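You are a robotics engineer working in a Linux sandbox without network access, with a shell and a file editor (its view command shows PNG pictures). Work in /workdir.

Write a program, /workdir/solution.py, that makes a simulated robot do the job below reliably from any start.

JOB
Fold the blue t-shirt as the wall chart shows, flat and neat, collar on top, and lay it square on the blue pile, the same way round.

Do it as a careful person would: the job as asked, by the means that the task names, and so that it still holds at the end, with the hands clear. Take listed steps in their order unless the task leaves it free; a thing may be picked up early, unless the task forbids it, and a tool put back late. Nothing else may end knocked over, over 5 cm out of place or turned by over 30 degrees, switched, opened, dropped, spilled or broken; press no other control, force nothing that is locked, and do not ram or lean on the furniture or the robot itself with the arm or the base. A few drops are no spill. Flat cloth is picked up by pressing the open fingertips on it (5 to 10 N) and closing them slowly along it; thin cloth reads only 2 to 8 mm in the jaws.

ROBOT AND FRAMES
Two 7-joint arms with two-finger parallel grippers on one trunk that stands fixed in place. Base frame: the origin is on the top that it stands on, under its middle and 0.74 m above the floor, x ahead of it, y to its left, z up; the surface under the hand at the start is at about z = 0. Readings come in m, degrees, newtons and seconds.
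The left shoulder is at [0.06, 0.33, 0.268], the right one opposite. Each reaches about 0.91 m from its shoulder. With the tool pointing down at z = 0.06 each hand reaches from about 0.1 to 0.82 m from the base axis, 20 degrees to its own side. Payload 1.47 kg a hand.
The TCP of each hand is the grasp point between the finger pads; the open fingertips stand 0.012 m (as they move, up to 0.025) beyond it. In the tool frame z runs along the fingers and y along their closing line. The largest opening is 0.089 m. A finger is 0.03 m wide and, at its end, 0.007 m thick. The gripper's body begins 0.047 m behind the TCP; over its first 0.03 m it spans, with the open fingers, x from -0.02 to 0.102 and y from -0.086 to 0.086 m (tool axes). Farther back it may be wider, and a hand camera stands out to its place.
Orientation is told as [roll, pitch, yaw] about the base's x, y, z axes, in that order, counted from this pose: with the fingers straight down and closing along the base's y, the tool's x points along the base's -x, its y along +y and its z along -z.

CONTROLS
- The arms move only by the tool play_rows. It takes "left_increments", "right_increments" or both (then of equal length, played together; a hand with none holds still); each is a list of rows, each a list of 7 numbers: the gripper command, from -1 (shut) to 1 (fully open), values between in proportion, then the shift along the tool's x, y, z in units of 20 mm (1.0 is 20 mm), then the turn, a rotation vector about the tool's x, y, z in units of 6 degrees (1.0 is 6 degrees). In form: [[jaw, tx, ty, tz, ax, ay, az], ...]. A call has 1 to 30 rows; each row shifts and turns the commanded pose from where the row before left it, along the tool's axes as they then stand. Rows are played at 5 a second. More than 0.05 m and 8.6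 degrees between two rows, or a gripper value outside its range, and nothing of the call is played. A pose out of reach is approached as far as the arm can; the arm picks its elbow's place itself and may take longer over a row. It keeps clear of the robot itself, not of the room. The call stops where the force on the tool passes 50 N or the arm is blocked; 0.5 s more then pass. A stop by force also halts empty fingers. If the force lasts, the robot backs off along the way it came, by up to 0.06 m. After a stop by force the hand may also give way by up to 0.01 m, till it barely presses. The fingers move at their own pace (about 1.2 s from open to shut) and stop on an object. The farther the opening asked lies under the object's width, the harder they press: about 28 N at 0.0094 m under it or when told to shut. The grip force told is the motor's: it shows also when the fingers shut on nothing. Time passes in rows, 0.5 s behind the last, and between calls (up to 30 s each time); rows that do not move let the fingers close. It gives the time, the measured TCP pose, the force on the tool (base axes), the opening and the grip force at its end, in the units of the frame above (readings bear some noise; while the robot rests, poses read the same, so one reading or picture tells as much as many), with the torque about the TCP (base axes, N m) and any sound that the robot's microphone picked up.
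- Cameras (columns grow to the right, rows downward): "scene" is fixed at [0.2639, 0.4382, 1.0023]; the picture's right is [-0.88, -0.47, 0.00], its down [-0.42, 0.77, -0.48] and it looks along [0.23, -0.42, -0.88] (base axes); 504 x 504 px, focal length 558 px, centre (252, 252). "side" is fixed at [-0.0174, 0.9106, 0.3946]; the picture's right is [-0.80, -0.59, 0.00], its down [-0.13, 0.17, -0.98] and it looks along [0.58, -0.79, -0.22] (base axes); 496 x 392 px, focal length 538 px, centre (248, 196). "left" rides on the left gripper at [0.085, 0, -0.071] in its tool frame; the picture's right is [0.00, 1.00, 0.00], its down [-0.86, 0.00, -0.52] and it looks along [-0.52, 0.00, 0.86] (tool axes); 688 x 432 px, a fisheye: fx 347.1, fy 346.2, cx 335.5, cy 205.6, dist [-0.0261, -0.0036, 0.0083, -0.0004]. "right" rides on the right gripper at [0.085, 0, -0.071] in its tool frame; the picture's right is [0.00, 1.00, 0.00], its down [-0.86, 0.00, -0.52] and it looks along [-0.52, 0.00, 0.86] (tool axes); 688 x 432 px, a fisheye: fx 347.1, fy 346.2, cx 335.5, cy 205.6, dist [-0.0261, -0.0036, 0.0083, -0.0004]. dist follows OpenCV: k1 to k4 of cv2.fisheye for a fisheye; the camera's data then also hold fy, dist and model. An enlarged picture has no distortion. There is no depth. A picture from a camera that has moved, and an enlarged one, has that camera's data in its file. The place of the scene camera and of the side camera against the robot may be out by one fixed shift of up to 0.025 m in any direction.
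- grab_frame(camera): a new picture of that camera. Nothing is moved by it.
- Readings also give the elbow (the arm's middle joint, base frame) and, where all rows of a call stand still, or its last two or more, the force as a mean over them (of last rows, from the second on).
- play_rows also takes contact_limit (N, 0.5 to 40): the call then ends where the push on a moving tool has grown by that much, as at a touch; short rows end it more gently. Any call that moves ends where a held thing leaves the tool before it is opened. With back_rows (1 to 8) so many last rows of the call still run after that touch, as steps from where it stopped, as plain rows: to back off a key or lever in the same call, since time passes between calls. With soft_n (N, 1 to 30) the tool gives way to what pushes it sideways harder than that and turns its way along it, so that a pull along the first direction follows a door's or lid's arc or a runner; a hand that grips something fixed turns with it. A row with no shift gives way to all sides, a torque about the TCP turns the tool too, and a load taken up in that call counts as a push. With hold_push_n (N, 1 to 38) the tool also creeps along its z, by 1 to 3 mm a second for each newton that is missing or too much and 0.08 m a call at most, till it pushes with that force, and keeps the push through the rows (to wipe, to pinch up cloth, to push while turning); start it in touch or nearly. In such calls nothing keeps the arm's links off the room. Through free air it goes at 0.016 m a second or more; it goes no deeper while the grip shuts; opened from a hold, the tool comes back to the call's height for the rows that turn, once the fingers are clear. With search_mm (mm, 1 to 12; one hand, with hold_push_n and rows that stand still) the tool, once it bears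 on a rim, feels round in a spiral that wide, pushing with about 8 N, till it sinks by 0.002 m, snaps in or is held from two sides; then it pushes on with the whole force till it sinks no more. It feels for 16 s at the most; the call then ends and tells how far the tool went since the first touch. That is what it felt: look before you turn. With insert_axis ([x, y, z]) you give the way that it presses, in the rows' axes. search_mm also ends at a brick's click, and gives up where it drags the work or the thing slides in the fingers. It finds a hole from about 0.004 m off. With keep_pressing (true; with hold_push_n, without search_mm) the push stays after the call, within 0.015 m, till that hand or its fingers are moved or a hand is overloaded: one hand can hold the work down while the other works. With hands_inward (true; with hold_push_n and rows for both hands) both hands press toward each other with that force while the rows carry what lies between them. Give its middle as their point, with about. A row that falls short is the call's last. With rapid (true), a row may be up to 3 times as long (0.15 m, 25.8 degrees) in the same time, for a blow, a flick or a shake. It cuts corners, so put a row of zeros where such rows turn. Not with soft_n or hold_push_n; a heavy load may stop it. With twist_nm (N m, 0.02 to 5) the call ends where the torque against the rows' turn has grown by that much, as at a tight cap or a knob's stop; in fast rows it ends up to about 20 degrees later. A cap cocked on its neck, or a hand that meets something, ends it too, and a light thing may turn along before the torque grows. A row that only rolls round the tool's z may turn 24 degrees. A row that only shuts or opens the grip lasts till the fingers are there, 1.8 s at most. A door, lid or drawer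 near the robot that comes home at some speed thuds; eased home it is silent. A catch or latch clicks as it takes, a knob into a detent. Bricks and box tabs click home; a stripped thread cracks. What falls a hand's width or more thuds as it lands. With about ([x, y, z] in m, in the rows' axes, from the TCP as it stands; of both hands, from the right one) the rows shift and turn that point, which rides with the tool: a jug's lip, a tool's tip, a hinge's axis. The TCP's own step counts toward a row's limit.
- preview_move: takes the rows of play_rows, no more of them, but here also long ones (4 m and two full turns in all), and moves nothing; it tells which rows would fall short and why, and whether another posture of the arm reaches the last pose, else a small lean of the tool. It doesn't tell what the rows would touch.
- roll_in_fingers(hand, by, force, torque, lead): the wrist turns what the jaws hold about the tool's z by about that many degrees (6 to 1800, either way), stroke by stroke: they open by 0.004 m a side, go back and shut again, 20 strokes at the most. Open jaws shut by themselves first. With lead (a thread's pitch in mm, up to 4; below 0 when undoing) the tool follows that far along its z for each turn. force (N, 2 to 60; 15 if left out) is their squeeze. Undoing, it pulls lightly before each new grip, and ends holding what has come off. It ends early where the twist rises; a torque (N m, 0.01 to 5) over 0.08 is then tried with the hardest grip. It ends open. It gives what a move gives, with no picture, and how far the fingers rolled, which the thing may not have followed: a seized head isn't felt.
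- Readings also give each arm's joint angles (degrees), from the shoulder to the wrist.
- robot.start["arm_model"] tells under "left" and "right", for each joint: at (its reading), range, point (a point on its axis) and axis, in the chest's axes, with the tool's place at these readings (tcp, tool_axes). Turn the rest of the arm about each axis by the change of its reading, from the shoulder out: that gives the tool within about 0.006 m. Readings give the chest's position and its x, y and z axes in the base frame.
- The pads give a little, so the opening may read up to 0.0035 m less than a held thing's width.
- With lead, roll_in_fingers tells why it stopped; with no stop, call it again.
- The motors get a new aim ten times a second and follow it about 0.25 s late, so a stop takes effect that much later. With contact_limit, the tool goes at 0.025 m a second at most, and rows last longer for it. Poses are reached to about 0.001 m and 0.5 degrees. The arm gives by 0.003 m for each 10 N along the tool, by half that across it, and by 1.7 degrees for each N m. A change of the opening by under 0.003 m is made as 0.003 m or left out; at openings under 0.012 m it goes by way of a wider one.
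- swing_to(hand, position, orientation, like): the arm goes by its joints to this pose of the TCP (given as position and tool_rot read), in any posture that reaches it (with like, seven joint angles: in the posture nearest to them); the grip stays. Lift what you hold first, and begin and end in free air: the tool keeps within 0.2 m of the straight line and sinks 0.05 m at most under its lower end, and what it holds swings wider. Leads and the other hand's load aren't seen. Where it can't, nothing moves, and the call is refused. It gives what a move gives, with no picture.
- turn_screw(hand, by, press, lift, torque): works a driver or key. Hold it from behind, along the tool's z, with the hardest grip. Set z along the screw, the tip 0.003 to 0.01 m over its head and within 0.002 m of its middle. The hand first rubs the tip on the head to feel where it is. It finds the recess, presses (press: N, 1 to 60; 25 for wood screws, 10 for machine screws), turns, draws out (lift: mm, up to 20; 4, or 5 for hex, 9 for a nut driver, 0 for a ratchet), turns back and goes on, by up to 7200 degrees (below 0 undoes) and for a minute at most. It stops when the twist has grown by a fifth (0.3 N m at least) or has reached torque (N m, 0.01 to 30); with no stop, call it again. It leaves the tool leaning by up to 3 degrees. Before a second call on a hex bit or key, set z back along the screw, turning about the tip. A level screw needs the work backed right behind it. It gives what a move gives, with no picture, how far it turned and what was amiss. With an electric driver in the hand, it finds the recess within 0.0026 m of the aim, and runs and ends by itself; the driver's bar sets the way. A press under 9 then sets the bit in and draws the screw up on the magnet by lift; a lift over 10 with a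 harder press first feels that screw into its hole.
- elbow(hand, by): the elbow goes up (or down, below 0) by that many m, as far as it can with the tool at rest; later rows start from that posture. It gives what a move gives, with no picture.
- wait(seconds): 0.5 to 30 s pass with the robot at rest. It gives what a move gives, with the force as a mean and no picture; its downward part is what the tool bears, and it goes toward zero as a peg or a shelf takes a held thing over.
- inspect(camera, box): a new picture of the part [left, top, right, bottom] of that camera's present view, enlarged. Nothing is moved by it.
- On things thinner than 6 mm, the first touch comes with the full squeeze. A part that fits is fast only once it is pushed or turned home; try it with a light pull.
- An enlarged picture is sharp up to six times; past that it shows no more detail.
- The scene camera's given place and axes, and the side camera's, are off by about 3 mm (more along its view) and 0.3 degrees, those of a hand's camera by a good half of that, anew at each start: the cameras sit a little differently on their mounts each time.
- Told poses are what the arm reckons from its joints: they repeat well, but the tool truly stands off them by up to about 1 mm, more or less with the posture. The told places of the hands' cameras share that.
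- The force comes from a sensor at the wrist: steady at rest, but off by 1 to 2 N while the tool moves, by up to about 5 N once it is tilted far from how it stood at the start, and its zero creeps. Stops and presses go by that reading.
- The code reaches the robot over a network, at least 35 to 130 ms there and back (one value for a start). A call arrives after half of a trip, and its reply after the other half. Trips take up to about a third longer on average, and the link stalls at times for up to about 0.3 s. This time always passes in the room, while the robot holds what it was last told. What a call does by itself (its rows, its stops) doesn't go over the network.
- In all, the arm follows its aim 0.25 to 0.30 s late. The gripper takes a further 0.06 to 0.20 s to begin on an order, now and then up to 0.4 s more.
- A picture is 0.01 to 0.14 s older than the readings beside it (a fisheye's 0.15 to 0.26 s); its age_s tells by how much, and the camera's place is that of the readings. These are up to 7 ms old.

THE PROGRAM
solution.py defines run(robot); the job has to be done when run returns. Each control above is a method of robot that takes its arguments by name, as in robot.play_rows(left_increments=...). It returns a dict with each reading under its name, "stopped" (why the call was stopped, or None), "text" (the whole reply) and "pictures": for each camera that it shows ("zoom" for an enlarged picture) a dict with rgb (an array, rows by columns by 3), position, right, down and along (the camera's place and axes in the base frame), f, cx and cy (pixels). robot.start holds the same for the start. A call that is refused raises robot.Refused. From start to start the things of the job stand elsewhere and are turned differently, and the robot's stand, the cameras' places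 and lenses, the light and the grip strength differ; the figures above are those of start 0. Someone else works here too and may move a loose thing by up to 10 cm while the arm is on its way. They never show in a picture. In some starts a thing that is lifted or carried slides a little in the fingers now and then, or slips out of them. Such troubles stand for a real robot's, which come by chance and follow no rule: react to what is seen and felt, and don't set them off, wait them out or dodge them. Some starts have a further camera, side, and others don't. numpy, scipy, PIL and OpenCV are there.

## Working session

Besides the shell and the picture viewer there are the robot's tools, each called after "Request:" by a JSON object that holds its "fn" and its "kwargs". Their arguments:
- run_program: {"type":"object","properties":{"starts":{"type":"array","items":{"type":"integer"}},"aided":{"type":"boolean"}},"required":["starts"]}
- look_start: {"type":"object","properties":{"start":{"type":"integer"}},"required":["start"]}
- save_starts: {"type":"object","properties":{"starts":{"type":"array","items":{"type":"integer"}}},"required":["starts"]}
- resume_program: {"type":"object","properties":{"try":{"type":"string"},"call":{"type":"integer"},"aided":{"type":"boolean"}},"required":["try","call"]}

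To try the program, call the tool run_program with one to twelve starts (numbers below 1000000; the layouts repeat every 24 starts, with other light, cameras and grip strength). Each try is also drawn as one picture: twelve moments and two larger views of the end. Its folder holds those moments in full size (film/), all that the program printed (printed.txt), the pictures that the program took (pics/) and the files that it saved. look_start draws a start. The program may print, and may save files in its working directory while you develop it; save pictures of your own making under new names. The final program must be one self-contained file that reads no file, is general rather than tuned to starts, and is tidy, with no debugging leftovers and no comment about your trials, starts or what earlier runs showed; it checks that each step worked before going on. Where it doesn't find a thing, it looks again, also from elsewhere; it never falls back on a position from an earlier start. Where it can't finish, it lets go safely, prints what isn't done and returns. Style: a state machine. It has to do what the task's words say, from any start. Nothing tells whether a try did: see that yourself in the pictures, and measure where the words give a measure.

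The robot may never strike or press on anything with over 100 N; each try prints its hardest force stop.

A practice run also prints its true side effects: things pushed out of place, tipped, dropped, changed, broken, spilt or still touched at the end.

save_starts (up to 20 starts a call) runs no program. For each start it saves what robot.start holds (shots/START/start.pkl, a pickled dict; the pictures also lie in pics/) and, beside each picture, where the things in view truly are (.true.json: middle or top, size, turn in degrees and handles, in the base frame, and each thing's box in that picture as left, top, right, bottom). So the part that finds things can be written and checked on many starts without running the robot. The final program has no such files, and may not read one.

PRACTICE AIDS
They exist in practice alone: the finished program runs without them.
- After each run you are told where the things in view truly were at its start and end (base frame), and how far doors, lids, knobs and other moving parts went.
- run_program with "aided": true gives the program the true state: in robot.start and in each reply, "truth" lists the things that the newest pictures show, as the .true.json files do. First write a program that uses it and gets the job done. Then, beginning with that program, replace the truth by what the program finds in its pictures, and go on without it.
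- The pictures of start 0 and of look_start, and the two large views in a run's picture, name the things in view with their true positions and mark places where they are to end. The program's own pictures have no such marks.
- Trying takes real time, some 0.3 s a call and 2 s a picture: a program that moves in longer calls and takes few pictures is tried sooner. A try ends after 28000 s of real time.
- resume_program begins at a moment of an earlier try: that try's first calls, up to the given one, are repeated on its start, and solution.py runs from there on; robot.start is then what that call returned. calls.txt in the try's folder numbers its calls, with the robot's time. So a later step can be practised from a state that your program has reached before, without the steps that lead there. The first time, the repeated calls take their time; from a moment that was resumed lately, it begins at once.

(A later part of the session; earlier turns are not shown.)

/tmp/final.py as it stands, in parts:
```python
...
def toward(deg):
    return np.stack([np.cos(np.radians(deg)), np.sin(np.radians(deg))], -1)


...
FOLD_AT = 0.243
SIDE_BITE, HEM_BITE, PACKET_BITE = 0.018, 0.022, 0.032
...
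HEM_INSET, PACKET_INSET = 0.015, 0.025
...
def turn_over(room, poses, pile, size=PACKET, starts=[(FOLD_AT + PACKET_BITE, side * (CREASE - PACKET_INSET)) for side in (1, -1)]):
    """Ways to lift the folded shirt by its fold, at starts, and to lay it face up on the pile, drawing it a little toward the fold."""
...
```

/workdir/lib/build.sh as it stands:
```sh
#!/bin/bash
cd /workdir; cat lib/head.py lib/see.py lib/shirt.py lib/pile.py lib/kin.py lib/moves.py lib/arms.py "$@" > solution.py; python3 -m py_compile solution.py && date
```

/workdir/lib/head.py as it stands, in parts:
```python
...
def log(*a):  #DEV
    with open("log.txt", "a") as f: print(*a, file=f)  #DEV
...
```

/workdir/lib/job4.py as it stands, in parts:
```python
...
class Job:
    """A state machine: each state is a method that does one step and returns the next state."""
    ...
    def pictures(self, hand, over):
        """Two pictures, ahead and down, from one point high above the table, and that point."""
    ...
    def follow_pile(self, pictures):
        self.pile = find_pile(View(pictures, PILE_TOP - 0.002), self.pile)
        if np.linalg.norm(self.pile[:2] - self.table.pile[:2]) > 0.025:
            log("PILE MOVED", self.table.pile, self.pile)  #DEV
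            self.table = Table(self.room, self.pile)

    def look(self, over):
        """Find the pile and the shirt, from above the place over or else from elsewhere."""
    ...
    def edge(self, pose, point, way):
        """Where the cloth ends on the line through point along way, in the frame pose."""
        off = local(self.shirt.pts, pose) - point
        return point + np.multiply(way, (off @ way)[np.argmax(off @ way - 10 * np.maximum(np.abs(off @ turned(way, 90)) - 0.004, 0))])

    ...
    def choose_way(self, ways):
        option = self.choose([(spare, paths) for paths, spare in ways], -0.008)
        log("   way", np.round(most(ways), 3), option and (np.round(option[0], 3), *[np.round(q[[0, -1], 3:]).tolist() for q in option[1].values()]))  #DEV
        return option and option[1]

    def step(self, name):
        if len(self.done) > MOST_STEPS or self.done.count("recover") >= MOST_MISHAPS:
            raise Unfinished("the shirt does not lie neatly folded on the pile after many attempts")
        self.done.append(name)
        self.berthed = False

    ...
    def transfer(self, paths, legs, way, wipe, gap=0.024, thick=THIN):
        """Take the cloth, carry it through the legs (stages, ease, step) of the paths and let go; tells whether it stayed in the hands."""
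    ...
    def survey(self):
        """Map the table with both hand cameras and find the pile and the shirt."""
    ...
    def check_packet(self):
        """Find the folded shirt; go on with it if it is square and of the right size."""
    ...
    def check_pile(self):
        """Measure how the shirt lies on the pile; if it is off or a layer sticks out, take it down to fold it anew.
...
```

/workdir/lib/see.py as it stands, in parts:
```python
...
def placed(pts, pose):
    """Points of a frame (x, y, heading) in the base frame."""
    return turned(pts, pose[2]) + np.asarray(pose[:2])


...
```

```bash
cd /workdir; cat lib/arms.py; cat lib/pile.py; cat lib/head.py
```

```text
class Mishap(Exception):
    """A move did not go as it should; the shirt has to be looked at anew. It tells the hands at fault and where they had landed."""


class Unfinished(Exception):
    """The job cannot be brought to its end."""


class Arms:
    """Both arms. A pose is x, y, z of the shut fingertips, turn (heading of the camera's side), lean toward x, lean toward y."""

    def __init__(self, robot):
        self.robot = robot
        self.now = dict(robot.start)
        self.gap = {hand: OPEN for hand in HANDS}
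        self.landings, self.at_fault = {}, []
        self.n = 0  #DEV

    def call(self, name, **arguments):
        reply = getattr(self.robot, name)(**arguments)
        self.now.update(reply)
        self.n += 1  #DEV
        if name not in ("grab_frame", "preview_move"): r = self.now; log(f"#{self.n} [{time.time()-T0:.0f}s t={r['time']:.1f}] {where(name)}", (reply.get('stopped') or '')[:90], *[f"| {h[0]} {self.pose(h)[:3]} {np.round(self.pose(h)[3:6]).astype(int)} F{r[h+'_wrist_force']} w{r[h+'_opening']*1000:.1f}" for h in HANDS], *([np.round(r[h+'_joint angles']).astype(int).tolist() for h in HANDS] if name == 'swing_to' or 'take' in where(name) else []))  #DEV
        return reply

    def picture(self, hand):
        return self.call("grab_frame", camera=hand)["pictures"][hand]

    def axes(self, hand):
        return Rot.from_euler("xyz", self.now[hand + "_tool_rot"], degrees=True).as_matrix() @ np.diag([-1.0, 1.0, -1.0])

    def pose(self, hand):
        R = self.axes(hand)
        p = self.now[hand + "_position"] + TIP * R[:, 2]
        lean = unit(R[:2, 2]) * np.degrees(np.arctan2(np.hypot(*R[:2, 2]), -R[2, 2]))
        turn = heading(leaned(R[:, 0], -lean))
        rough = bearing_of(hand, p, lean) + SIDE[hand] * self.now[hand + "_joint angles"][6]
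        return np.array([*p, rough + wrap(turn - rough), *lean])

    def holds(self, hand, thick=THIN):
        return thick < self.now[hand + "_opening"] < 0.02

    def rows(self, hand, poses, gaps):
        p, R = np.array(self.now[hand + "_position"]), self.axes(hand)
        rows = []
        for q, gap in zip(poses, gaps):
            Q = tool_axes(q[3], q[4:])
            tcp = q[:3] - TIP * Q[:, 2]
            rows.append([float(np.clip(2 * gap / OPEN - 1, -1, 1)), *(R.T @ (tcp - p) / 0.02).tolist(), *(Rot.from_matrix(R.T @ Q).as_rotvec(degrees=True) / 6).tolist()])
            p, R = tcp, Q
        return rows

    def can(self, paths):
        """Whether the arms can go from rest through these poses and lift off again, without meeting each other."""
        if len(paths) > 1 and apart(*(swept(hand, q, 15) for hand, q in paths.items())) < -0.005:
            log("   no: arms meet", round(float(apart(*(swept(hand, q, 15) for hand, q in paths.items()))), 3), round(float(apart(*(swept(hand, q) for hand, q in paths.items()))), 3))  #DEV
            return False
        rows = {hand + "_increments": self.rows(hand, [at_rest(hand, q[0]), q[0] + HOVER, *q, backed(q[-1]) + HOVER / 2], [0.03] * 30) for hand, q in paths.items()}
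        try:
            text = self.call("preview_move", **rows)["text"]
        except self.robot.Refused:
            log("   preview refused", sys.exc_info()[1])  #DEV
            return True
        if "fall short" in text: log("   no:", text[:230].replace("\n", " "))  #DEV
        return "fall short" not in text

    def move(self, ways, gap=None, step=0.045, ease=1, rest=0):
        """Take each hand through its poses, the hands keeping time, and tell whether they arrived.

        ease rounds the way off over so many rows. Where cloth slips from one hand, the move goes on.
        """
        ways = {hand: np.vstack([self.pose(hand), way]) for hand, way in ways.items()}
        legs = np.stack([np.diff(way, axis=0) for way in ways.values()])
        clock = np.r_[0, np.cumsum(np.maximum(length(legs[..., :3]) / step, length(legs[..., 3:]) / 8.0).max(0) + 1e-3)]
        ticks = np.linspace(0, clock[-1], int(np.ceil(clock[-1])) + 1)
        ticks = np.r_[[0] * (ease - 1), ticks[1:], [clock[-1]] * (ease - 1 + rest)]
        paths = {hand: np.stack([np.convolve(np.interp(ticks, clock, v), np.ones(ease) / ease, "valid") for v in way.T], -1) for hand, way in ways.items()}
        if gap is not None:
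            self.gap.update({hand: gap for hand in ways})
        first = slips = 0
        self.at_fault = list(ways)
        while first <= len(ticks) - ease:
            part = {hand: path[first:first + 30] for hand, path in paths.items()}
            try:
                stopped = self.call("play_rows", **{hand + "_increments": self.rows(hand, q, [self.gap[hand]] * 30) for hand, q in part.items()})["stopped"]
            except self.robot.Refused:
                log("   REFUSED", sys.exc_info()[1])  #DEV
                return False
            misses = {hand: length((q - self.pose(hand)) * [1, 1, 1, 0.002, 0.002, 0.002])[:, 0] for hand, q in part.items()}
            miss = np.max(list(misses.values()), 0)
            if miss[-1] > 0.006: log("   short", round(miss[-1], 4), [np.round(self.now[h + "_joint angles"]) for h in ways])  #DEV
            if stopped and "left the tool" in stopped and slips < 2:
                first, slips = first + int(np.argmin(miss)), slips + 1
            elif stopped or miss[-1] > 0.02:
                self.at_fault = [hand for hand in ways if f"({hand} hand)" in (stopped or "")] or [max(ways, key=lambda hand: misses[hand][-1])]
                return False
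            else:
                first += 30
        return True

    def mishap(self, hands):
        return Mishap(*((hand, self.landings[hand]) for hand in hands))

    def must(self, ways, **how):
        if not self.move(ways, **how):
            raise self.mishap(self.at_fault)

    def away(self, hand):
        return np.linalg.norm(self.pose(hand)[:3] - REST[hand]) > 0.01

    def poise(self, hand, turn):
        """Swing an arm to its resting place with the hand at this turn and the elbow up, by way of a higher place if need be."""
        posture = [*EASY_POSTURE, float(SIDE[hand] * (turn - heading(REST[hand] - SHOULDER[hand])))]
        if np.abs(np.subtract(self.now[hand + "_joint angles"], posture)).max() < 25 and not self.away(hand):
            return
        if max(np.abs(self.now[hand + "_joint angles"])[[2, 4]]) > 80: log("POSTURE", hand, self.now[hand + "_joint angles"])  #DEV
        for rise in (0.0, 0.12, 0.24):
            try:
                self.call("swing_to", hand=hand, position=(REST[hand] + [0, 0, TIP + rise]).tolist(), orientation=[0, 0, float(wrap(turn + 180))], like=posture)
            except self.robot.Refused:
                log("   swing refused", sys.exc_info()[1])  #DEV
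                continue
            if rise:
                self.move({hand: [*REST[hand], turn, 0, 0]})
            return

    def rest(self):
        """Bring both hands to their resting poses, open."""
        ways = {hand: at_rest(hand, self.pose(hand)) for hand in filter(self.away, HANDS)}
        if ways and not self.move(ways, gap=OPEN):
            for hand in 2 * list(filter(self.away, HANDS)):
                q = self.pose(hand)
                q[2] = max(q[2], 0.15)
                q[3] -= 0.2 * SIDE[hand] * self.now[hand + "_joint angles"][6]
                self.move({hand: q})
                self.move({hand: at_rest(hand, q)})
        for _ in range(3):
            for hand in HANDS:
                self.poise(hand, 0.0)
            if not any(map(self.away, HANDS)):
                return
        raise Unfinished("an arm cannot get back to its resting pose")

    def take(self, paths, thick=THIN):
        """Land the open fingers at the first pose of each path, press on the cloth, and shut them on the way to the second.

        A hand that then holds less than thick tries again, a little farther in.
        """
        self.landings = {hand: q[0] for hand, q in paths.items()}
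        pinches = {hand: q[:2].copy() for hand, q in paths.items()}
        gap = max(GAP, *(2 * np.linalg.norm(q[1, :2] - q[0, :2]) for q in pinches.values()))
        for q in pinches.values():
            q[0, 2] += abs(np.sin(np.radians(toward(q[0, 3] + 90) @ q[0, 4:]))) * gap / 2
        for hand, q in pinches.items():
            self.poise(hand, at_rest(hand, q[0])[3])
        self.must({hand: [q[0] + HOVER, q[0] + HOVER / 4] for hand, q in pinches.items()}, gap=gap)
        aloft = max(q[1, 2] for q in pinches.values()) > PILE_TOP
        shares = np.r_[np.zeros(16 if aloft else 2), np.linspace(0, 1, 6)]
        for least in (thick, THIN):
            self.must({hand: q[0] for hand, q in pinches.items()}, step=0.012)
            self.call("play_rows", hold_push_n=7.0, **{hand + "_increments": self.rows(hand, self.pose(hand) + shares[:, None] * (q[1] - q[0]), gap * (1 - shares))
                                                       for hand, q in pinches.items()})
            self.gap.update({hand: 0.0 for hand in pinches})
            pinches = {hand: q + [*0.009 * unit(q[1, :2] - q[0, :2]), 0, 0, 0, 0] for hand, q in pinches.items() if not self.holds(hand, least)}
            if not pinches:
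                return
            log("MISSED", *pinches)  #DEV
            self.must({hand: [self.pose(hand) + HOVER / 4, q[0] + HOVER / 4] for hand, q in pinches.items()}, gap=gap, step=0.012)
        raise self.mishap(pinches)

    def let_go(self, hands, way=UPRIGHT, wipe=0.0, gap=0.024):
        """Open the fingers, wipe the edge that they held flat along way, and lift them off. Tells whether all still held cloth."""
        held = all(map(self.holds, hands))
        self.move({hand: self.pose(hand) + [*way * min(wipe, gap / 2), 0, 0, 0, 0] for hand in hands}, gap=gap)
        wiped = {hand: self.pose(hand) + [*way * max(wipe - gap / 2, 0), 0.15 * wipe, 0, 0, 0] for hand in hands}
        if not self.move({hand: [q, backed(q), backed(q) + HOVER / 2] for hand, q in wiped.items()}, step=0.03):
            for hand, q in wiped.items():
                self.move({hand: backed(q) + HOVER / 2}, step=0.03)
        if not held: log("LOST")  #DEV
        return held

    def carry(self, paths, stages=slice(2, None), **how):
        """Take the cloth through these stages of the paths; where that fails, bring it back to where it was taken."""
        if not self.move({hand: q[stages] for hand, q in paths.items()}, **how):
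            mishap = self.mishap(self.at_fault)
            self.move({hand: q[1] + HOVER / 3 for hand, q in paths.items()}, ease=2, step=0.03)
            raise mishap




PRINT_ON_PILE = np.array([-0.037, 0.004])
WORD_SLANT = 1.5
PILE_TOP, STACK_TOP = 0.042, 0.058


def prints(view):
    """Poses of the whole chest prints in view: the middle of the gold word, heading for the red star."""
    found = []
    for piece in pieces(grown(view.gold, 0.008)):
        word = GRID[piece & view.gold]
        if not 0.0017 < len(word) * CELL**2 < 0.0042:
            continue
        middle = word.mean(0)
        star = GRID[view.red]
        star = star[np.abs(length(star - middle)[:, 0] - 0.042) < 0.016]
        if len(star) > 30:
            short = np.linalg.eigh(np.cov(word.T))[1][:, 0]
            found.append(np.array([*middle, heading(short * np.sign(short @ (star.mean(0) - middle))) - WORD_SLANT]))
    return found


def find_pile(view, last=None):
    best = None
    for pose in prints(view):
        pose[:2] = placed(-PRINT_ON_PILE, pose)
        inside, around = (filled(placed(rectangle(FOLDED + more), pose)) for more in (-0.03, 0.09))
        score = view.cloth[inside].mean() - view.cloth[around & ~grown(inside, 0.035)].mean()
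        if last is not None:
            score += 1 - np.linalg.norm(pose[:2] - last[:2]) / 0.12
        if score > 0.6 and (best is None or score > best[0]):
            best = score, pose
    return last if best is None else best[1]


def shadow_of(pose, eye):
    """The cells of a view from eye that the pile hides."""
    foot = placed(rectangle(FOLDED + 0.026), pose)
    top = eye[:2] + (foot - eye[:2]) * eye[2] / (eye[2] - PILE_TOP)
    return filled(cv2.convexHull(np.vstack([foot, top]).astype(np.float32))[:, 0])
"""Fold the blue t-shirt as the wall chart shows and lay it on the blue pile.

The hand cameras map the table from above. The shirt is strung out, spread, and laid again by pairs of corners until it lies flat
and face down. Then its sides and sleeves are folded in, its hem is folded up to the collar, and it is turned over onto the pile.
After each step the shirt is looked at anew, and what is seen decides the next state.

Lengths are in metres, angles in degrees. The shirt's own frame has its origin in the middle of the hem and x toward the collar.
"""
import sys, time  #DEV

import cv2
import numpy as np
from scipy import ndimage
from scipy.spatial.transform import Rotation as Rot
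np.set_printoptions(precision=3, suppress=True, linewidth=200); T0 = time.time()  #DEV
def log(*a):  #DEV
    with open("log.txt", "a") as f: print(*a, file=f)  #DEV
def where(name):  #DEV
    f = sys._getframe(2); names = []  #DEV
    while f and f.f_code.co_name != "run" and len(names) < 4: names.append(f.f_code.co_name); f = f.f_back  #DEV
    return "/".join([n for n in names if n not in ("move", "must")][:2][::-1])  #DEV

HANDS = ("left", "right")
SIDE = {"left": 1.0, "right": -1.0}
SHOULDER = {hand: np.array([0.06, 0.33 * SIDE[hand], 0.268]) for hand in HANDS}
BASE_RADIUS, MAST_RADIUS = 0.066, 0.05
OPEN = 0.0888
TIP = 0.025
CAMERA_ON_HAND = np.array([0.085, 0.0, -0.071 - TIP])


def unit(v):
    return np.asarray(v, float) / max(np.linalg.norm(v), 1e-9)


def length(v):
    return np.linalg.norm(v, axis=-1, keepdims=True)


def heading(v):
    return float(np.degrees(np.arctan2(v[1], v[0])))


def toward(deg):
    return np.stack([np.cos(np.radians(deg)), np.sin(np.radians(deg))], -1)


def wrap(deg):
    return (deg + 180.0) % 360.0 - 180.0


def tool_axes(turn, lean):
    return (Rot.from_rotvec([lean[1], -lean[0], 0.0], degrees=True) * Rot.from_euler("z", turn, degrees=True)).as_matrix() @ np.diag([1.0, -1.0, -1.0])


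def project(camera, points):
    """Pixels of points in a hand camera's fisheye picture; far outside it for those out of sight."""
    q = (points - np.asarray(camera["position"])) @ np.array([camera["right"], camera["down"], camera["along"]], float).T
    r = np.hypot(q[..., 0], q[..., 1])
    angle = np.arctan2(r, q[..., 2])
    scale = angle * np.polyval([*camera["dist"][::-1], 1.0], angle**2) / np.maximum(r, 1e-9)
    scale = np.where(angle < 1.0, scale, 1e3)
    return np.stack([camera["cx"] + camera["f"] * q[..., 0] * scale, camera["cy"] + camera["fy"] * q[..., 1] * scale], -1)
```

```bash
cd /workdir; cat > lib/e25.py <<'EOF'


def onto_pile_a(self):
    self.follow_pile(self.pictures("right", self.pile[:2])[0])
    starts = [self.edge(self.pose, (FOLD_AT, side * (self.size[1] / 2 - PACKET_INSET)), (-1, 0)) + [PACKET_BITE, 0] for side in (1, -1)]
    paths = self.choose_way(turn_over(self.room, self.pose, self.pile, self.size, starts))
    log("TURN", self.pose, self.pile, *paths.values())
    self.step("pile")
    self.transfer(paths, [(slice(2, 6), 4, 0.04), (slice(6, None), 4, 0.036)], -toward(self.pile[2]), 0.008, gap=0.022, thick=0.005)
    self.look = lambda over: None
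    self.check_pile()


def run(robot):
    job = Job(robot)
    try:
        job.survey()
        job.folds, job.pose, job.face_up, job.sure = (), np.array([0.747, 0.11, 160.2]), False, True
        job.look(placed((0.345, 0), job.pose))
        job.check_packet()
        onto_pile_a(job)
    except Exception:
        import traceback; log(traceback.format_exc())
EOF
bash lib/build.sh lib/job4.py lib/e25.py; ls runs | tail -5; grep -n "ONPILE\|TURN\|PACKET" runs/024*/log.txt | cut -c1-400
```

```text
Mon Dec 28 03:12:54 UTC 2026
023_start1020
023_start1021
023_start1022
023_start1023
024_start1016
20:PACKET [  0.518   0.192 159.935] at [0.243 0.   ] [0.211 0.178] out 0.002 fill 0.963
26:TURN [  0.746   0.109 159.935] [ 0.232  0.019 24.332]
42:ONPILE [-0.002  0.005 -2.11 ] overhang 0.0096 bulge 0.0125 [84 83 82 83 83 83 84 84 86 87 88 89 91 94 97 95 85 84] [ 87  88  91  92  92  93  95  96  97  98 100 101 102 103 103 103 100  92]
```

Request:
{"fn": "resume_program", "kwargs": {"try": "023_start1016", "call": 308, "aided": true}}

```text
start 1016: the program ran to its end; ended at 707 s after 44 calls; force stops 0; side effects: none; picture: runs/025_start1016/film.png
truly, at the start (base frame, m): blue t-shirt middle [0.342, 0.313, 0.022], its own corners (two of the hem, then the upper outer ends) [[0.35, 0.344, 0.001], [0.323, 0.33, 0.002], [0.347, 0.256, 0.001], [0.269, 0.363, 0.006]], the middle of its top edge [0.42, 0.292, 0.012], 25% lying open; folded blue t-shirt middle [0.234, 0.021, 0.031], turned -66.0 degrees; star paperweight middle [0.255, 0.621, 0.008], turned -82.0 degrees; folded blue t-shirt middle [0.241, 0.028, 0.01], turned -68.0 degrees; heart paperweight middle [0.163, 0.621, 0.008], turned -100.0 degrees; minute hand middle [0.446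, -0.226, 0.004], turned -82.0 degrees; small hour marker middle [0.353, -0.222, 0.012], turned -90.0 degrees; large hour marker middle [0.308, -0.222, 0.012], turned -90.0 degrees; small hour marker middle [0.353, -0.267, 0.012], turned -90.0 degrees; small hour marker middle [0.263, -0.222, 0.012], turned -90.0 degrees; hour hand middle [0.437, -0.292, 0.004], turned -82.0 degrees; small hour marker middle [0.308, -0.267, 0.012], turned -90.0 degrees
truly, at the end (base frame, m): blue t-shirt middle [0.22, 0.01, 0.057], its own corners (two of the hem, then the upper outer ends) [[0.292, 0.092, 0.047], [0.332, -0.023, 0.043], [0.231, 0.07, 0.07], [0.262, 0.006, 0.063]], the middle of its top edge [0.32, 0.057, 0.043], 27% lying open; large hour marker middle [0.308, -0.222, 0.012], turned -90.0 degrees; small hour marker middle [0.308, -0.267, 0.012], turned -90.0 degrees; small hour marker middle [0.263, -0.222, 0.012], turned -90.0 degrees; large hour marker middle [0.263, -0.267, 0.012], turned -90.0 degrees; small hour marker middle [0.353, -0.222, 0.012], turned -90.0 degrees; small hour marker middle [0.353, -0.267, 0.012], turned -90.0 degrees; small hour marker middle [0.308, -0.312, 0.012], turned -90.0 degrees; small hour marker middle [0.263, -0.312, 0.012], turned -90.0 degrees; large hour marker middle [0.353, -0.312, 0.012], turned -90.0 degrees; marker holder middle [0.308, -0.289, 0.004], turned -90.0 degrees; large hour marker middle [0.308, -0.357, 0.012], turned -90.0 degrees; small hour marker middle [0.263, -0.357, 0.012], turned -90.0 degrees; small hour marker middle [0.353, -0.357, 0.012], turned -90.0 degrees; minute hand middle [0.446, -0.226, 0.004], turned -82.0 degrees; hour hand middle [0.437, -0.292, 0.004], turned -82.0 degrees
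```

```bash
cd /workdir; grep -n "ONPILE\|PACKET" runs/025*/log.txt | cut -c1-400; sed -n '26,62p' runs/025*/log.txt | cut -c1-220
```

```text
20:PACKET [  0.519   0.192 159.949] at [0.243 0.001] [0.211 0.178] out 0.002 fill 0.964
60:ONPILE [ 0.001  0.004 -1.595] overhang 0.0114 bulge 0.0096 [83 83 81 82 83 84 84 85 86 87 87 88 87 88 87 89 86 85] [ 87  90  91  93  94  94  95  96  98 100 101 103 105 105 105 103  95  91]
TURN [  0.747   0.108 159.949] [ 0.232  0.019 24.231] [[   0.535    0.254    0.007 -110.051  -14.194   -9.723]
 [   0.51     0.263    0.007 -110.051  -14.194   -9.723]
 [   0.501    0.268    0.028 -110.051  -14.194   -9.723]
 [   0.404    0.304    0.147 -110.051   -4.8    -13.151]
 [   0.366    0.318    0.286 -110.051   -4.8    -13.151]
 [   0.353    0.146    0.286  -65.769    5.746  -12.767]
 [   0.335    0.138    0.241  -65.769    5.746  -12.767]
 [   0.193    0.074    0.098  -65.769    3.84    -9.25 ]
 [   0.129    0.045    0.058  -65.769    2.208   -8.323]] [[   0.491    0.134    0.007 -110.051   -4.594   16.58 ]
 [   0.466    0.143    0.007 -110.051   -4.594   16.58 ]
 [   0.456    0.144    0.028 -110.051   -4.594   16.58 ]
 [   0.359    0.18     0.147  -96.705    4.8     13.151]
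 [   0.321    0.194    0.286  -92.26     4.8     13.151]
 [   0.407    0.026    0.286  -65.769   -5.746   12.767]
 [   0.389    0.017    0.241  -65.769   -5.746   12.767]
 [   0.247   -0.046    0.099  -65.769   -5.746   12.767]
 [   0.183   -0.075    0.059  -65.769   -6.972   11.187]]
#28 [100s t=672.7] take/poise  | l [0.271 0.24  0.38 ] [-130    0    0] F[0.2, -0.1, 0.1] w88.8 | r [ 0.3  -0.24  0.38] [0 0 0] F[0.1, 0.0, 0.1] w88.8 [22, -45, 0, 124, 0, 101, -108] [16, -40, 2, 122, 2, 98, 18]
#29 [103s t=676.1] take/poise  | l [0.27 0.24 0.38] [-130    0    0] F[0.3, -0.1, 0.1] w88.8 | r [ 0.3  -0.24  0.38] [-130    0    0] F[0.0, 0.0, 0.3] w88.8 [22, -45, 0, 124, 0, 101, -108] [16, -40, 2, 122, 2, 98, 148]
#30 [106s t=680.2] transfer/take  | l [0.535 0.254 0.035] [-110  -14  -10] F[0.2, -0.3, 0.3] w54.1 | r [0.491 0.134 0.036] [-110   -4   17] F[0.2, 0.0, 0.2] w54.1 [14, 26, -11, 110, 18, 59, -118] [30, 38, 15, 97, 10, 39,
#31 [110s t=681.2] transfer/take  | l [0.536 0.254 0.012] [-110  -14  -10] F[0.5, -0.3, 1.0] w54.1 | r [0.491 0.134 0.012] [-110   -5   17] F[0.2, -0.3, 0.4] w54.1 [13, 29, -10, 110, 19, 56, -118] [30, 41, 15, 97, 10, 36
#32 [132s t=683.5] transfer/take  | l [0.512 0.261 0.008] [-110  -14  -10] F[2.6, -1.2, 8.8] w8.0 | r [0.469 0.146 0.008] [-110   -4   17] F[1.7, -0.9, 7.4] w7.1 [13, 26, -10, 116, 19, 53, -120] [32, 40, 15, 99, 10, 34, 
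#33 [173s t=687.6] transfer/carry  | l [0.351 0.145 0.281] [-66   5 -12] F[1.2, -1.9, -0.2] w7.1 | r [0.405 0.026 0.279] [-66  -6  13] F[-1.0, 1.8, 0.0] w6.9
   short 0.0071 [array([  7., -38.,  15., 139.,  20.,  70., -52.]), array([ 33.,  -0.,   6., 107.,  15.,  71., 100.])]
#34 [210s t=690.9] transfer/carry  | l [0.13  0.044 0.06 ] [-66   3  -9] F[2.3, -2.1, 1.1] w7.1 | r [ 0.185 -0.077  0.059] [-66  -7  11] F[-0.2, 2.5, 1.3] w6.9
#35 [223s t=692.3] transfer/let_go  | l [0.122 0.041 0.058] [-66   2  -8] F[0.1, -0.4, 0.3] w22.1 | r [ 0.178 -0.08   0.059] [-66  -7  11] F[-0.2, -0.3, 0.3] w21.6
#36 [232s t=693.7] transfer/let_go  | l [0.12  0.047 0.144] [-66   2  -9] F[0.1, -0.1, 0.1] w22.1 | r [ 0.182 -0.088  0.144] [-65  -7  11] F[-0.1, 0.0, 0.0] w21.6
#37 [235s t=696.1] pictures/rest  | l [0.271 0.24  0.38 ] [-11   0   0] F[0.2, -0.5, 0.0] w88.8 | r [ 0.3   -0.24   0.381] [-96   0   0] F[0.1, -0.2, 0.1] w88.8
#38 [237s t=698.9] rest/poise  | l [0.271 0.24  0.38 ] [-11   0   0] F[0.2, -0.7, 0.0] w88.8 | r [ 0.3  -0.24  0.38] [0 0 0] F[-0.1, -0.2, 0.3] w88.8 [3, -46, 10, 124, 8, 101, 1] [17, -40, 2, 122, 2, 98, 18]
#39 [239s t=700.9] check_pile/pictures  | l [0.271 0.24  0.38 ] [-11   0   0] F[0.2, -0.6, 0.1] w88.8 | r [ 0.269 -0.03   0.431] [ 0 36  0] F[0.2, -0.5, 0.4] w88.8
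#41 [243s t=703.5] check_pile/pictures  | l [0.271 0.24  0.38 ] [-11   0   0] F[0.2, -0.7, 0.1] w88.8 | r [ 0.212 -0.03   0.453] [0 8 0] F[0.3, -0.3, 0.3] w88.8
#43 [247s t=705.8] pictures/rest  | l [0.271 0.24  0.38 ] [-11   0   0] F[0.2, -0.7, 0.1] w88.8 | r [ 0.299 -0.241  0.38 ] [-49   0   0] F[0.0, 0.0, 0.3] w88.8
#44 [249s t=707.4] rest/poise  | l [0.271 0.24  0.38 ] [-11   0   0] F[0.3, -0.7, 0.2] w88.8 | r [ 0.3  -0.24  0.38] [0 0 0] F[0.2, -0.2, 0.2] w88.8 [3, -46, 10, 124, 8, 101, 1] [16, -40, 2, 122, 2, 98, 18]
END [{'name': 'blue t-shirt', 'centre': [0.22, 0.01, 0.057], 'corners': [[0.107, 0.056, 0.063], [0.17, -0.101, 0.061], [0.345, -0.031, 0.052], [0.286, 0.13, 0.049]], 'top_z': 0.08, 'own_corners': [[0.292, 0.092, 0.047], 
ONPILE [ 0.001  0.004 -1.595] overhang 0.0114 bulge 0.0096 [83 83 81 82 83 84 84 85 86 87 87 88 87 88 87 89 86 85] [ 87  90  91  93  94  94  95  96  98 100 101 103 105 105 105 103  95  91]
```

View /workdir/runs/025_start1016/film.png

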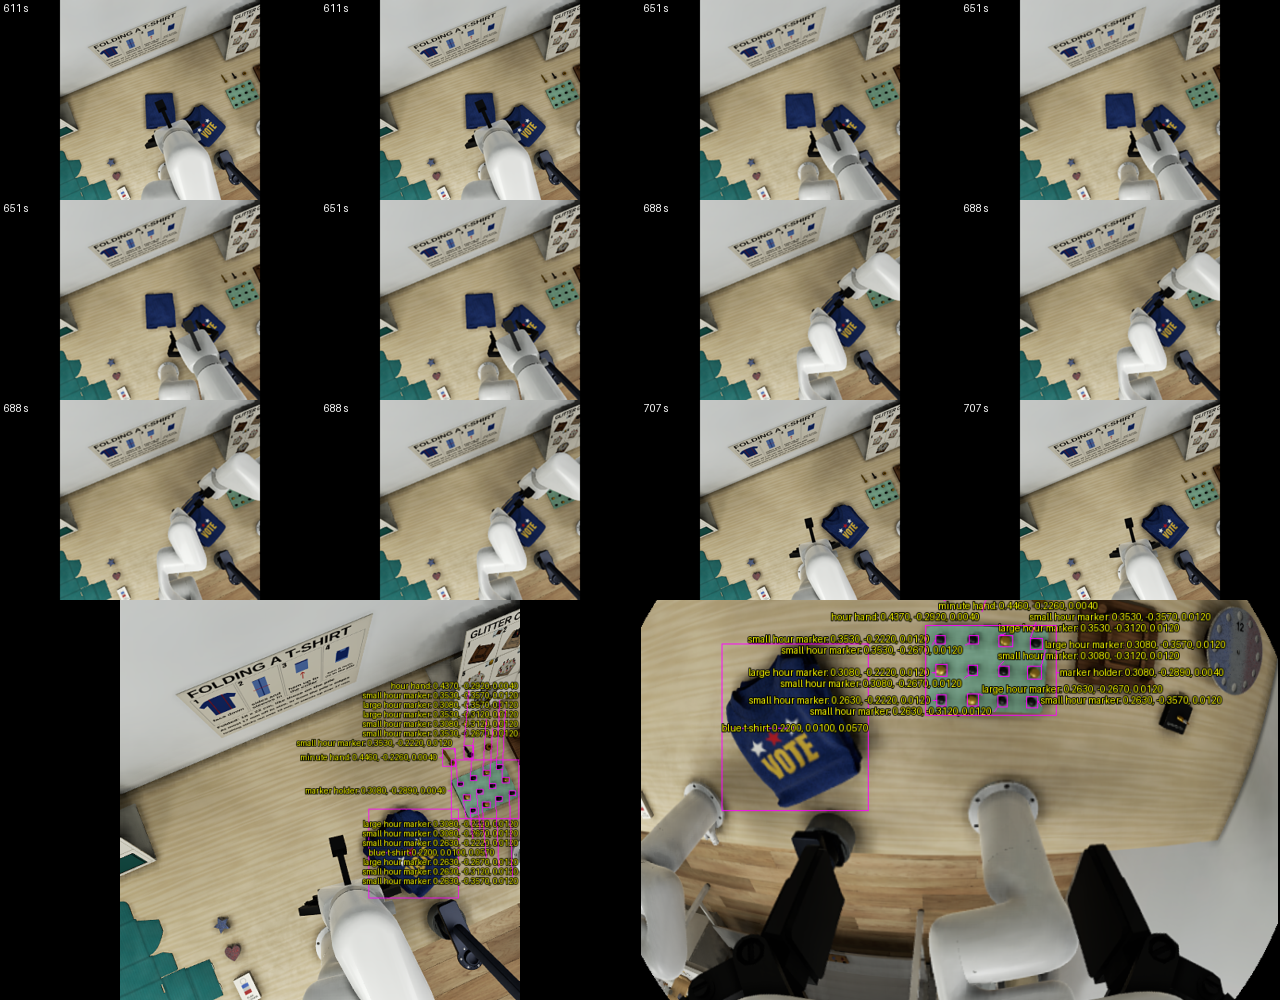

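```bash
cd /workdir; grep -h "^END" runs/024*/log.txt runs/025*/log.txt | cut -c1-900; for f in runs/02[01]*/log.txt; do echo -n "$f "; grep "^END" $f | tail -1 | grep -o "'top_z': [0-9.]*" | head -1; echo; done | grep top_z; cat t53.py
```

```text
END [{'name': 'blue t-shirt', 'centre': [0.218, 0.011, 0.056], 'corners': [[0.103, 0.056, 0.062], [0.167, -0.102, 0.058], [0.342, -0.034, 0.046], [0.282, 0.131, 0.049]], 'top_z': 0.079, 'own_corners': [[0.285, 0.1, 0.046], [0.339, -0.014, 0.049], [0.228, 0.072, 0.068], [0.262, -0.002, 0.063]], 'lies_open': 0.27, 'neck': [0.317, 0.059, 0.043]}]
END [{'name': 'blue t-shirt', 'centre': [0.22, 0.01, 0.057], 'corners': [[0.107, 0.056, 0.063], [0.17, -0.101, 0.061], [0.345, -0.031, 0.052], [0.286, 0.13, 0.049]], 'top_z': 0.08, 'own_corners': [[0.292, 0.092, 0.047], [0.332, -0.023, 0.043], [0.231, 0.07, 0.07], [0.262, 0.006, 0.063]], 'lies_open': 0.27, 'neck': [0.32, 0.057, 0.043]}]
runs/020_start72/log.txt 'top_z': 0.079
runs/020_start74/log.txt 'top_z': 0.078
runs/020_start75/log.txt 'top_z': 0.079
runs/020_start78/log.txt 'top_z': 0.078
runs/020_start81/log.txt 'top_z': 0.081
runs/020_start85/log.txt 'top_z': 0.081
runs/020_start91/log.txt 'top_z': 0.083
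runs/020_start94/log.txt 'top_z': 0.078
runs/021_start100/log.txt 'top_z': 0.077
runs/021_start104/log.txt 'top_z': 0.076
runs/021_start107/log.txt 'top_z': 0.08
runs/021_start111/log.txt 'top_z': 0.084
runs/021_start112/log.txt 'top_z': 0.077
runs/021_start113/log.txt 'top_z': 0.08
runs/021_start116/log.txt 'top_z': 0.074
runs/021_start117/log.txt 'top_z': 0.082
runs/021_start136/log.txt 'top_z': 0.084
from lib.runs import *
# rim of the stack against the pile's outline, and the print's offset, from the last pictures
for d in sorted(glob.glob(f'runs/{sys.argv[1]}_start*')):
    run=d[5:]; P=pics(run)
    pile=find_pile(View([load(f) for c,f in P[-4:-2]],PILE_TOP-.002))
    before=View([load(f) for c,f in P[-4:-2]],PILE_TOP-.002)
    v=View([load(f) for c,f in P[-2:]],0.058)
    offs=[np.r_[local(p[:2],pile)-PRINT_ON_PILE,wrap(p[2]-pile[2])] for p in prints(v)]
    rim=local(Outline(pieces(v.cloth&(length(GRID-pile[:2])[...,0]<0.25))[0]).pts,pile)
    print(run,'pile',np.round(pile,3),'print',np.round(offs[0]*[1000,1000,1],1),'edges mm',np.round((rim.min(0)+FOLDED/2)*1000),np.round((rim.max(0)-FOLDED/2)*1000),len(P)//2)
```

```bash
cd /workdir; ls runs/001* runs/002* runs/003* 2>/dev/null | head -40; ls v | head -100; ls runs/001*/pics | head -30
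```

```text
runs/003_start0:
calls.txt
film
film.png
pics
printed.txt
solution.py
a.png
b.png
data8.pkl
e.png
e23.png
end022.png
log.txt
m0.png
m1.png
m1.txt
m2.png
m2.txt
o1.txt
o2.txt
out.png
s8a.png
s8b.png
s8c.png
tall.pkl
x011_hempinch_left.jpg
x012_hempinch_right.jpg
x012_turnend_left.jpg
x013_turnend_right.jpg
x016_hemend_left.jpg
x017_hemend_right.jpg
x030_turnpinch_left.jpg
x031_turnpinch_left.jpg
x031_turnpinch_right.jpg
x032_turnpinch_right.jpg
x033_turnmid_left.jpg
x034_turnmid_right.jpg
x035_turnend_left.jpg
x036_turnend_left.jpg
x036_turnend_right.jpg
x037_turnend_right.jpgls: cannot access 'runs/001*/pics': No such file or directory
```

```bash
cd /workdir; ls runs | head -20; ls runs/003_start0/pics runs/004*/pics runs/005*/pics 2>/dev/null | grep png | head -40; find runs -name "*zoom*.png" | head
```

```text
003_start0
004_start0
004_start17
004_start6
004_start9
005_start0
005_start10
005_start15
005_start17
005_start20
005_start27
005_start6
005_start9
006_start12
006_start13
006_start14
006_start17
006_start18
006_start23
006_start3
000_left.png
000_right.png
000_scene.png
000_side.png
002_left.png
003_right.png
006_scene.png
007_side.png
008_zoom.png
009_zoom.png
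010_zoom.png
012_left.png
013_zoom.png
016_left.png
017_zoom.png
024_scene.png
025_side.png
000_left.png
000_right.png
000_scene.png
000_side.png
004_left.png
000_left.png
000_right.png
000_scene.png
000_side.png
003_left.png
004_zoom.png
007_left.png
010_left.png
012_right.png
013_side.png
000_left.png
000_right.png
000_scene.png
000_side.png
004_left.png
000_left.png
000_right.png
000_scene.png
runs/005_start17/pics/006_zoom.png
runs/019_start29/pics/232_zoom.png
runs/019_start29/pics/222_zoom.png
runs/019_start29/pics/228_zoom.png
runs/019_start29/pics/224_zoom.png
runs/019_start29/pics/220_zoom.png
runs/019_start29/pics/227_zoom.png
runs/019_start29/pics/225_zoom.png
runs/019_start29/pics/231_zoom.png
runs/014_start18/pics/188_zoom.png
```

View /workdir/runs/003_start0/pics/008_zoom.png

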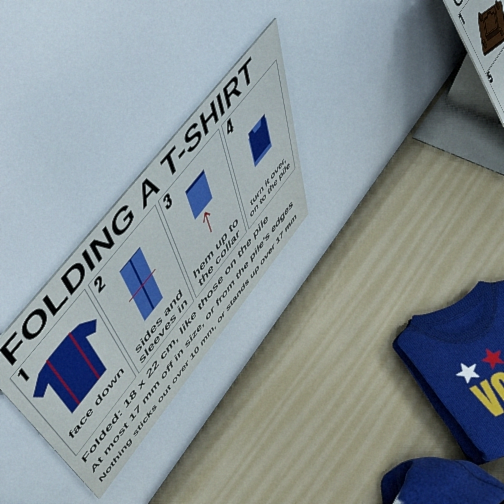

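View /workdir/runs/003_start0/pics/013_zoom.png

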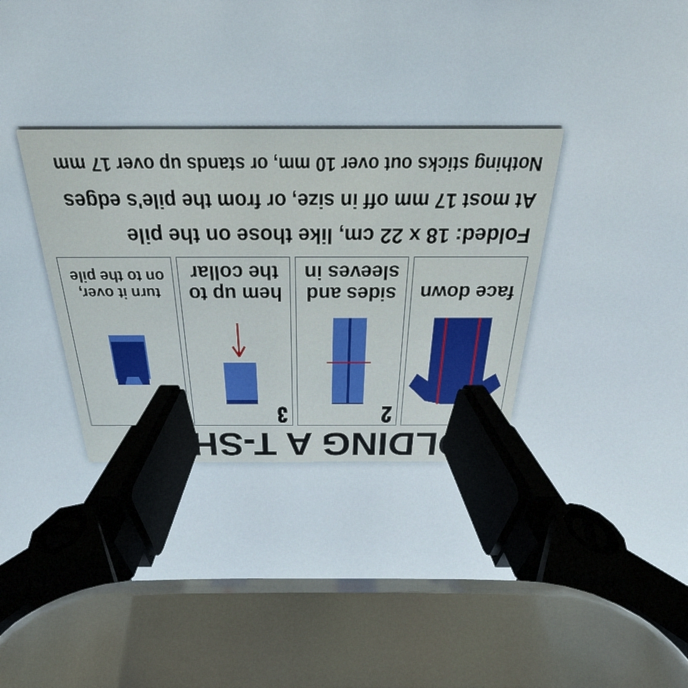

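```bash
cd /workdir; export OMP_NUM_THREADS=1; bash lib/build.sh lib/job4.py; cp solution.py old/solution_025_dev.py; nproc; for n in 10 16 3 1; do (timeout 500 python3 t6.py $n > v/m$n.txt 2>&1 &) ; done; sleep 150; for n in 10 16 3 1; do echo == $n; tail -4 v/m$n.txt | cut -c1-300; done; cat t6.py
```

```text
1
== 10
TURN [ 0.548 0.005 152.866] [ 0.285 -0.123 -30.205]
MISSED left right
ONPILE [ 0.008 -0.018 0.419] overhang 0.0068 bulge 0.0019 [66 79 80 80 78 78 78 78 78 78 79 78 78 79 78 79 78 76] [ 93 96 98 99 100 100 99 101 101 101 101 100 100 99 99 99 98 98]

== 16
TURN [ 0.454 0.16 -143.613] [ 0.486 -0.082 17.8 ]
MISSED left right
ONPILE [ 0.002 -0.019 1.021] overhang 0.0064 bulge 0.0029 [76 79 79 77 77 76 76 77 77 76 76 76 76 77 76 77 77 77] [ 95 97 98 99 99 99 100 101 101 101 100 100 100 99 99 98 98 98]

== 3
TURN [ 0.616 0.101 -176.631] [ 0.307 -0.176 28.327]
MISSED left right
ONPILE [-0.011 -0.02 0.342] overhang 0.0057 bulge 0.0023 [74 77 78 77 77 76 76 77 76 76 76 76 76 76 76 77 77 77] [ 84 85 86 85 85 87 91 97 100 100 100 99 99 98 98 100 100 89]

== 1
 option side -1 False -0.04 [ 0.32 0.23 230. ]
 option side -1 True -1.036 [ 0.391 -0.001 138.09 ]
 grip side 0.051

import sys,os,time
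from lib.mock import *
from lib.dev import *
def test(n):
    P=program(); S={}
    look=P.Job.look
    def mylook(self,over,*a):
        f1=sys._getframe(1); f2=f1.f_back; last=self.done[-1]; name=f1.f_code.co_name; S['ink']=None
        if name=='lay':
            fr=f1.f_locals['frame']
            if last=='string': poly=placed([(-0.02,-0.02),(0.25,-0.07),(0.44,-0.03),(0.46,0.0),(0.25,0.07),(-0.02,0.02)],fr)
            elif last=='spread':
                h=Hold(np.array([0.02,0.14]),np.array([0.32,-0.225])); q=h(resample(WHOLE,0.01))
                if h(np.array([[LENGTH,0]]))[0,0]<0: q[:,0]*=-1
                q[:,0]=np.maximum(q[:,0],-0.01); poly=placed(q*[1,1 if n%2 else -1],fr)
            else:
                pose,up=f2.f_locals['expected']; pose=pose+[.005,-.004,1.5]
                poly=placed(shape_with(ALL_FOLDS) if last=='hem' else np.minimum(WHOLE,[0.33,1]) if last=='top' else WHOLE,pose)
                if up: S['ink']=pose
        elif name in('fold_side','draw','fold_hem'):
            e=np.random.randn(3)*[.005,.005,2]*(1 if name=='draw' else .3); c=shape_with(self.folds).mean(0); poly=placed(turned(shape_with(self.folds)-c,e[2])+c+e[:2],self.pose)
        else: poly=S.get('poly')
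        S['poly']=poly
        look(self,over,*a)
        if S['ink'] is not None: self.view.gold=filled(placed(rectangle([.05,.09])+WORD,S['ink']))
    P.Job.look=mylook; P.Job.follow_pile=lambda self,p:None
    fp=P.find_pile; true=find_pile(View(survey(n)[:2],0.04)); P.find_pile=lambda v,l=None:true.copy()
    if os.path.exists('log.txt'): os.remove('log.txt')
    t=time.time(); M=Mock(n,lambda M:S['poly'])
    try: P.run(M)
    except Exception: pass
    print('=====',n,round(time.time()-t),'s',round(M.t),'sim')
    L=[l for l in open('log.txt') if not l.startswith(('#','LOOK','END'))]
    if len(sys.argv)==2: print(''.join(re.sub(' +',' ',l)[:200].rstrip()+'\n' for l in L[:70]))
    else:
        out=[]
        for l in L:
            w=l.split(); g=re.findall(r'\[[^\]]*\]',l)
            if not w: continue
            if w[0]=='STRING': out.append('str')
            elif w[0]=='RELAY': out.append(w[1]+(g[2] if w[1][-1]=='*' else ''))
            elif w[0]=='FOLD': out.append(' '.join(w[1:4 if w[1]=='side' else 2]))
            elif w[0] in('DRAW','SHIFT'): out.append(l.strip())
            elif w[0] in('TURN','UNFINISHED','ONPILE'): out.append(w[0])
            elif w[0] in('Traceback',): out.append(''.join(L[-5:]))
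        print(re.sub(' +',' ',' | '.join(out[:22])).replace(' 0.',' .').replace('-0.','-.').replace('[0.','[.'),flush=True)
d=f'/tmp/mock{os.getpid()}'; os.makedirs(d,exist_ok=True); os.chdir(d)
for n in sys.argv[1:]: test(int(n))
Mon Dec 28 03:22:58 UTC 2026
```

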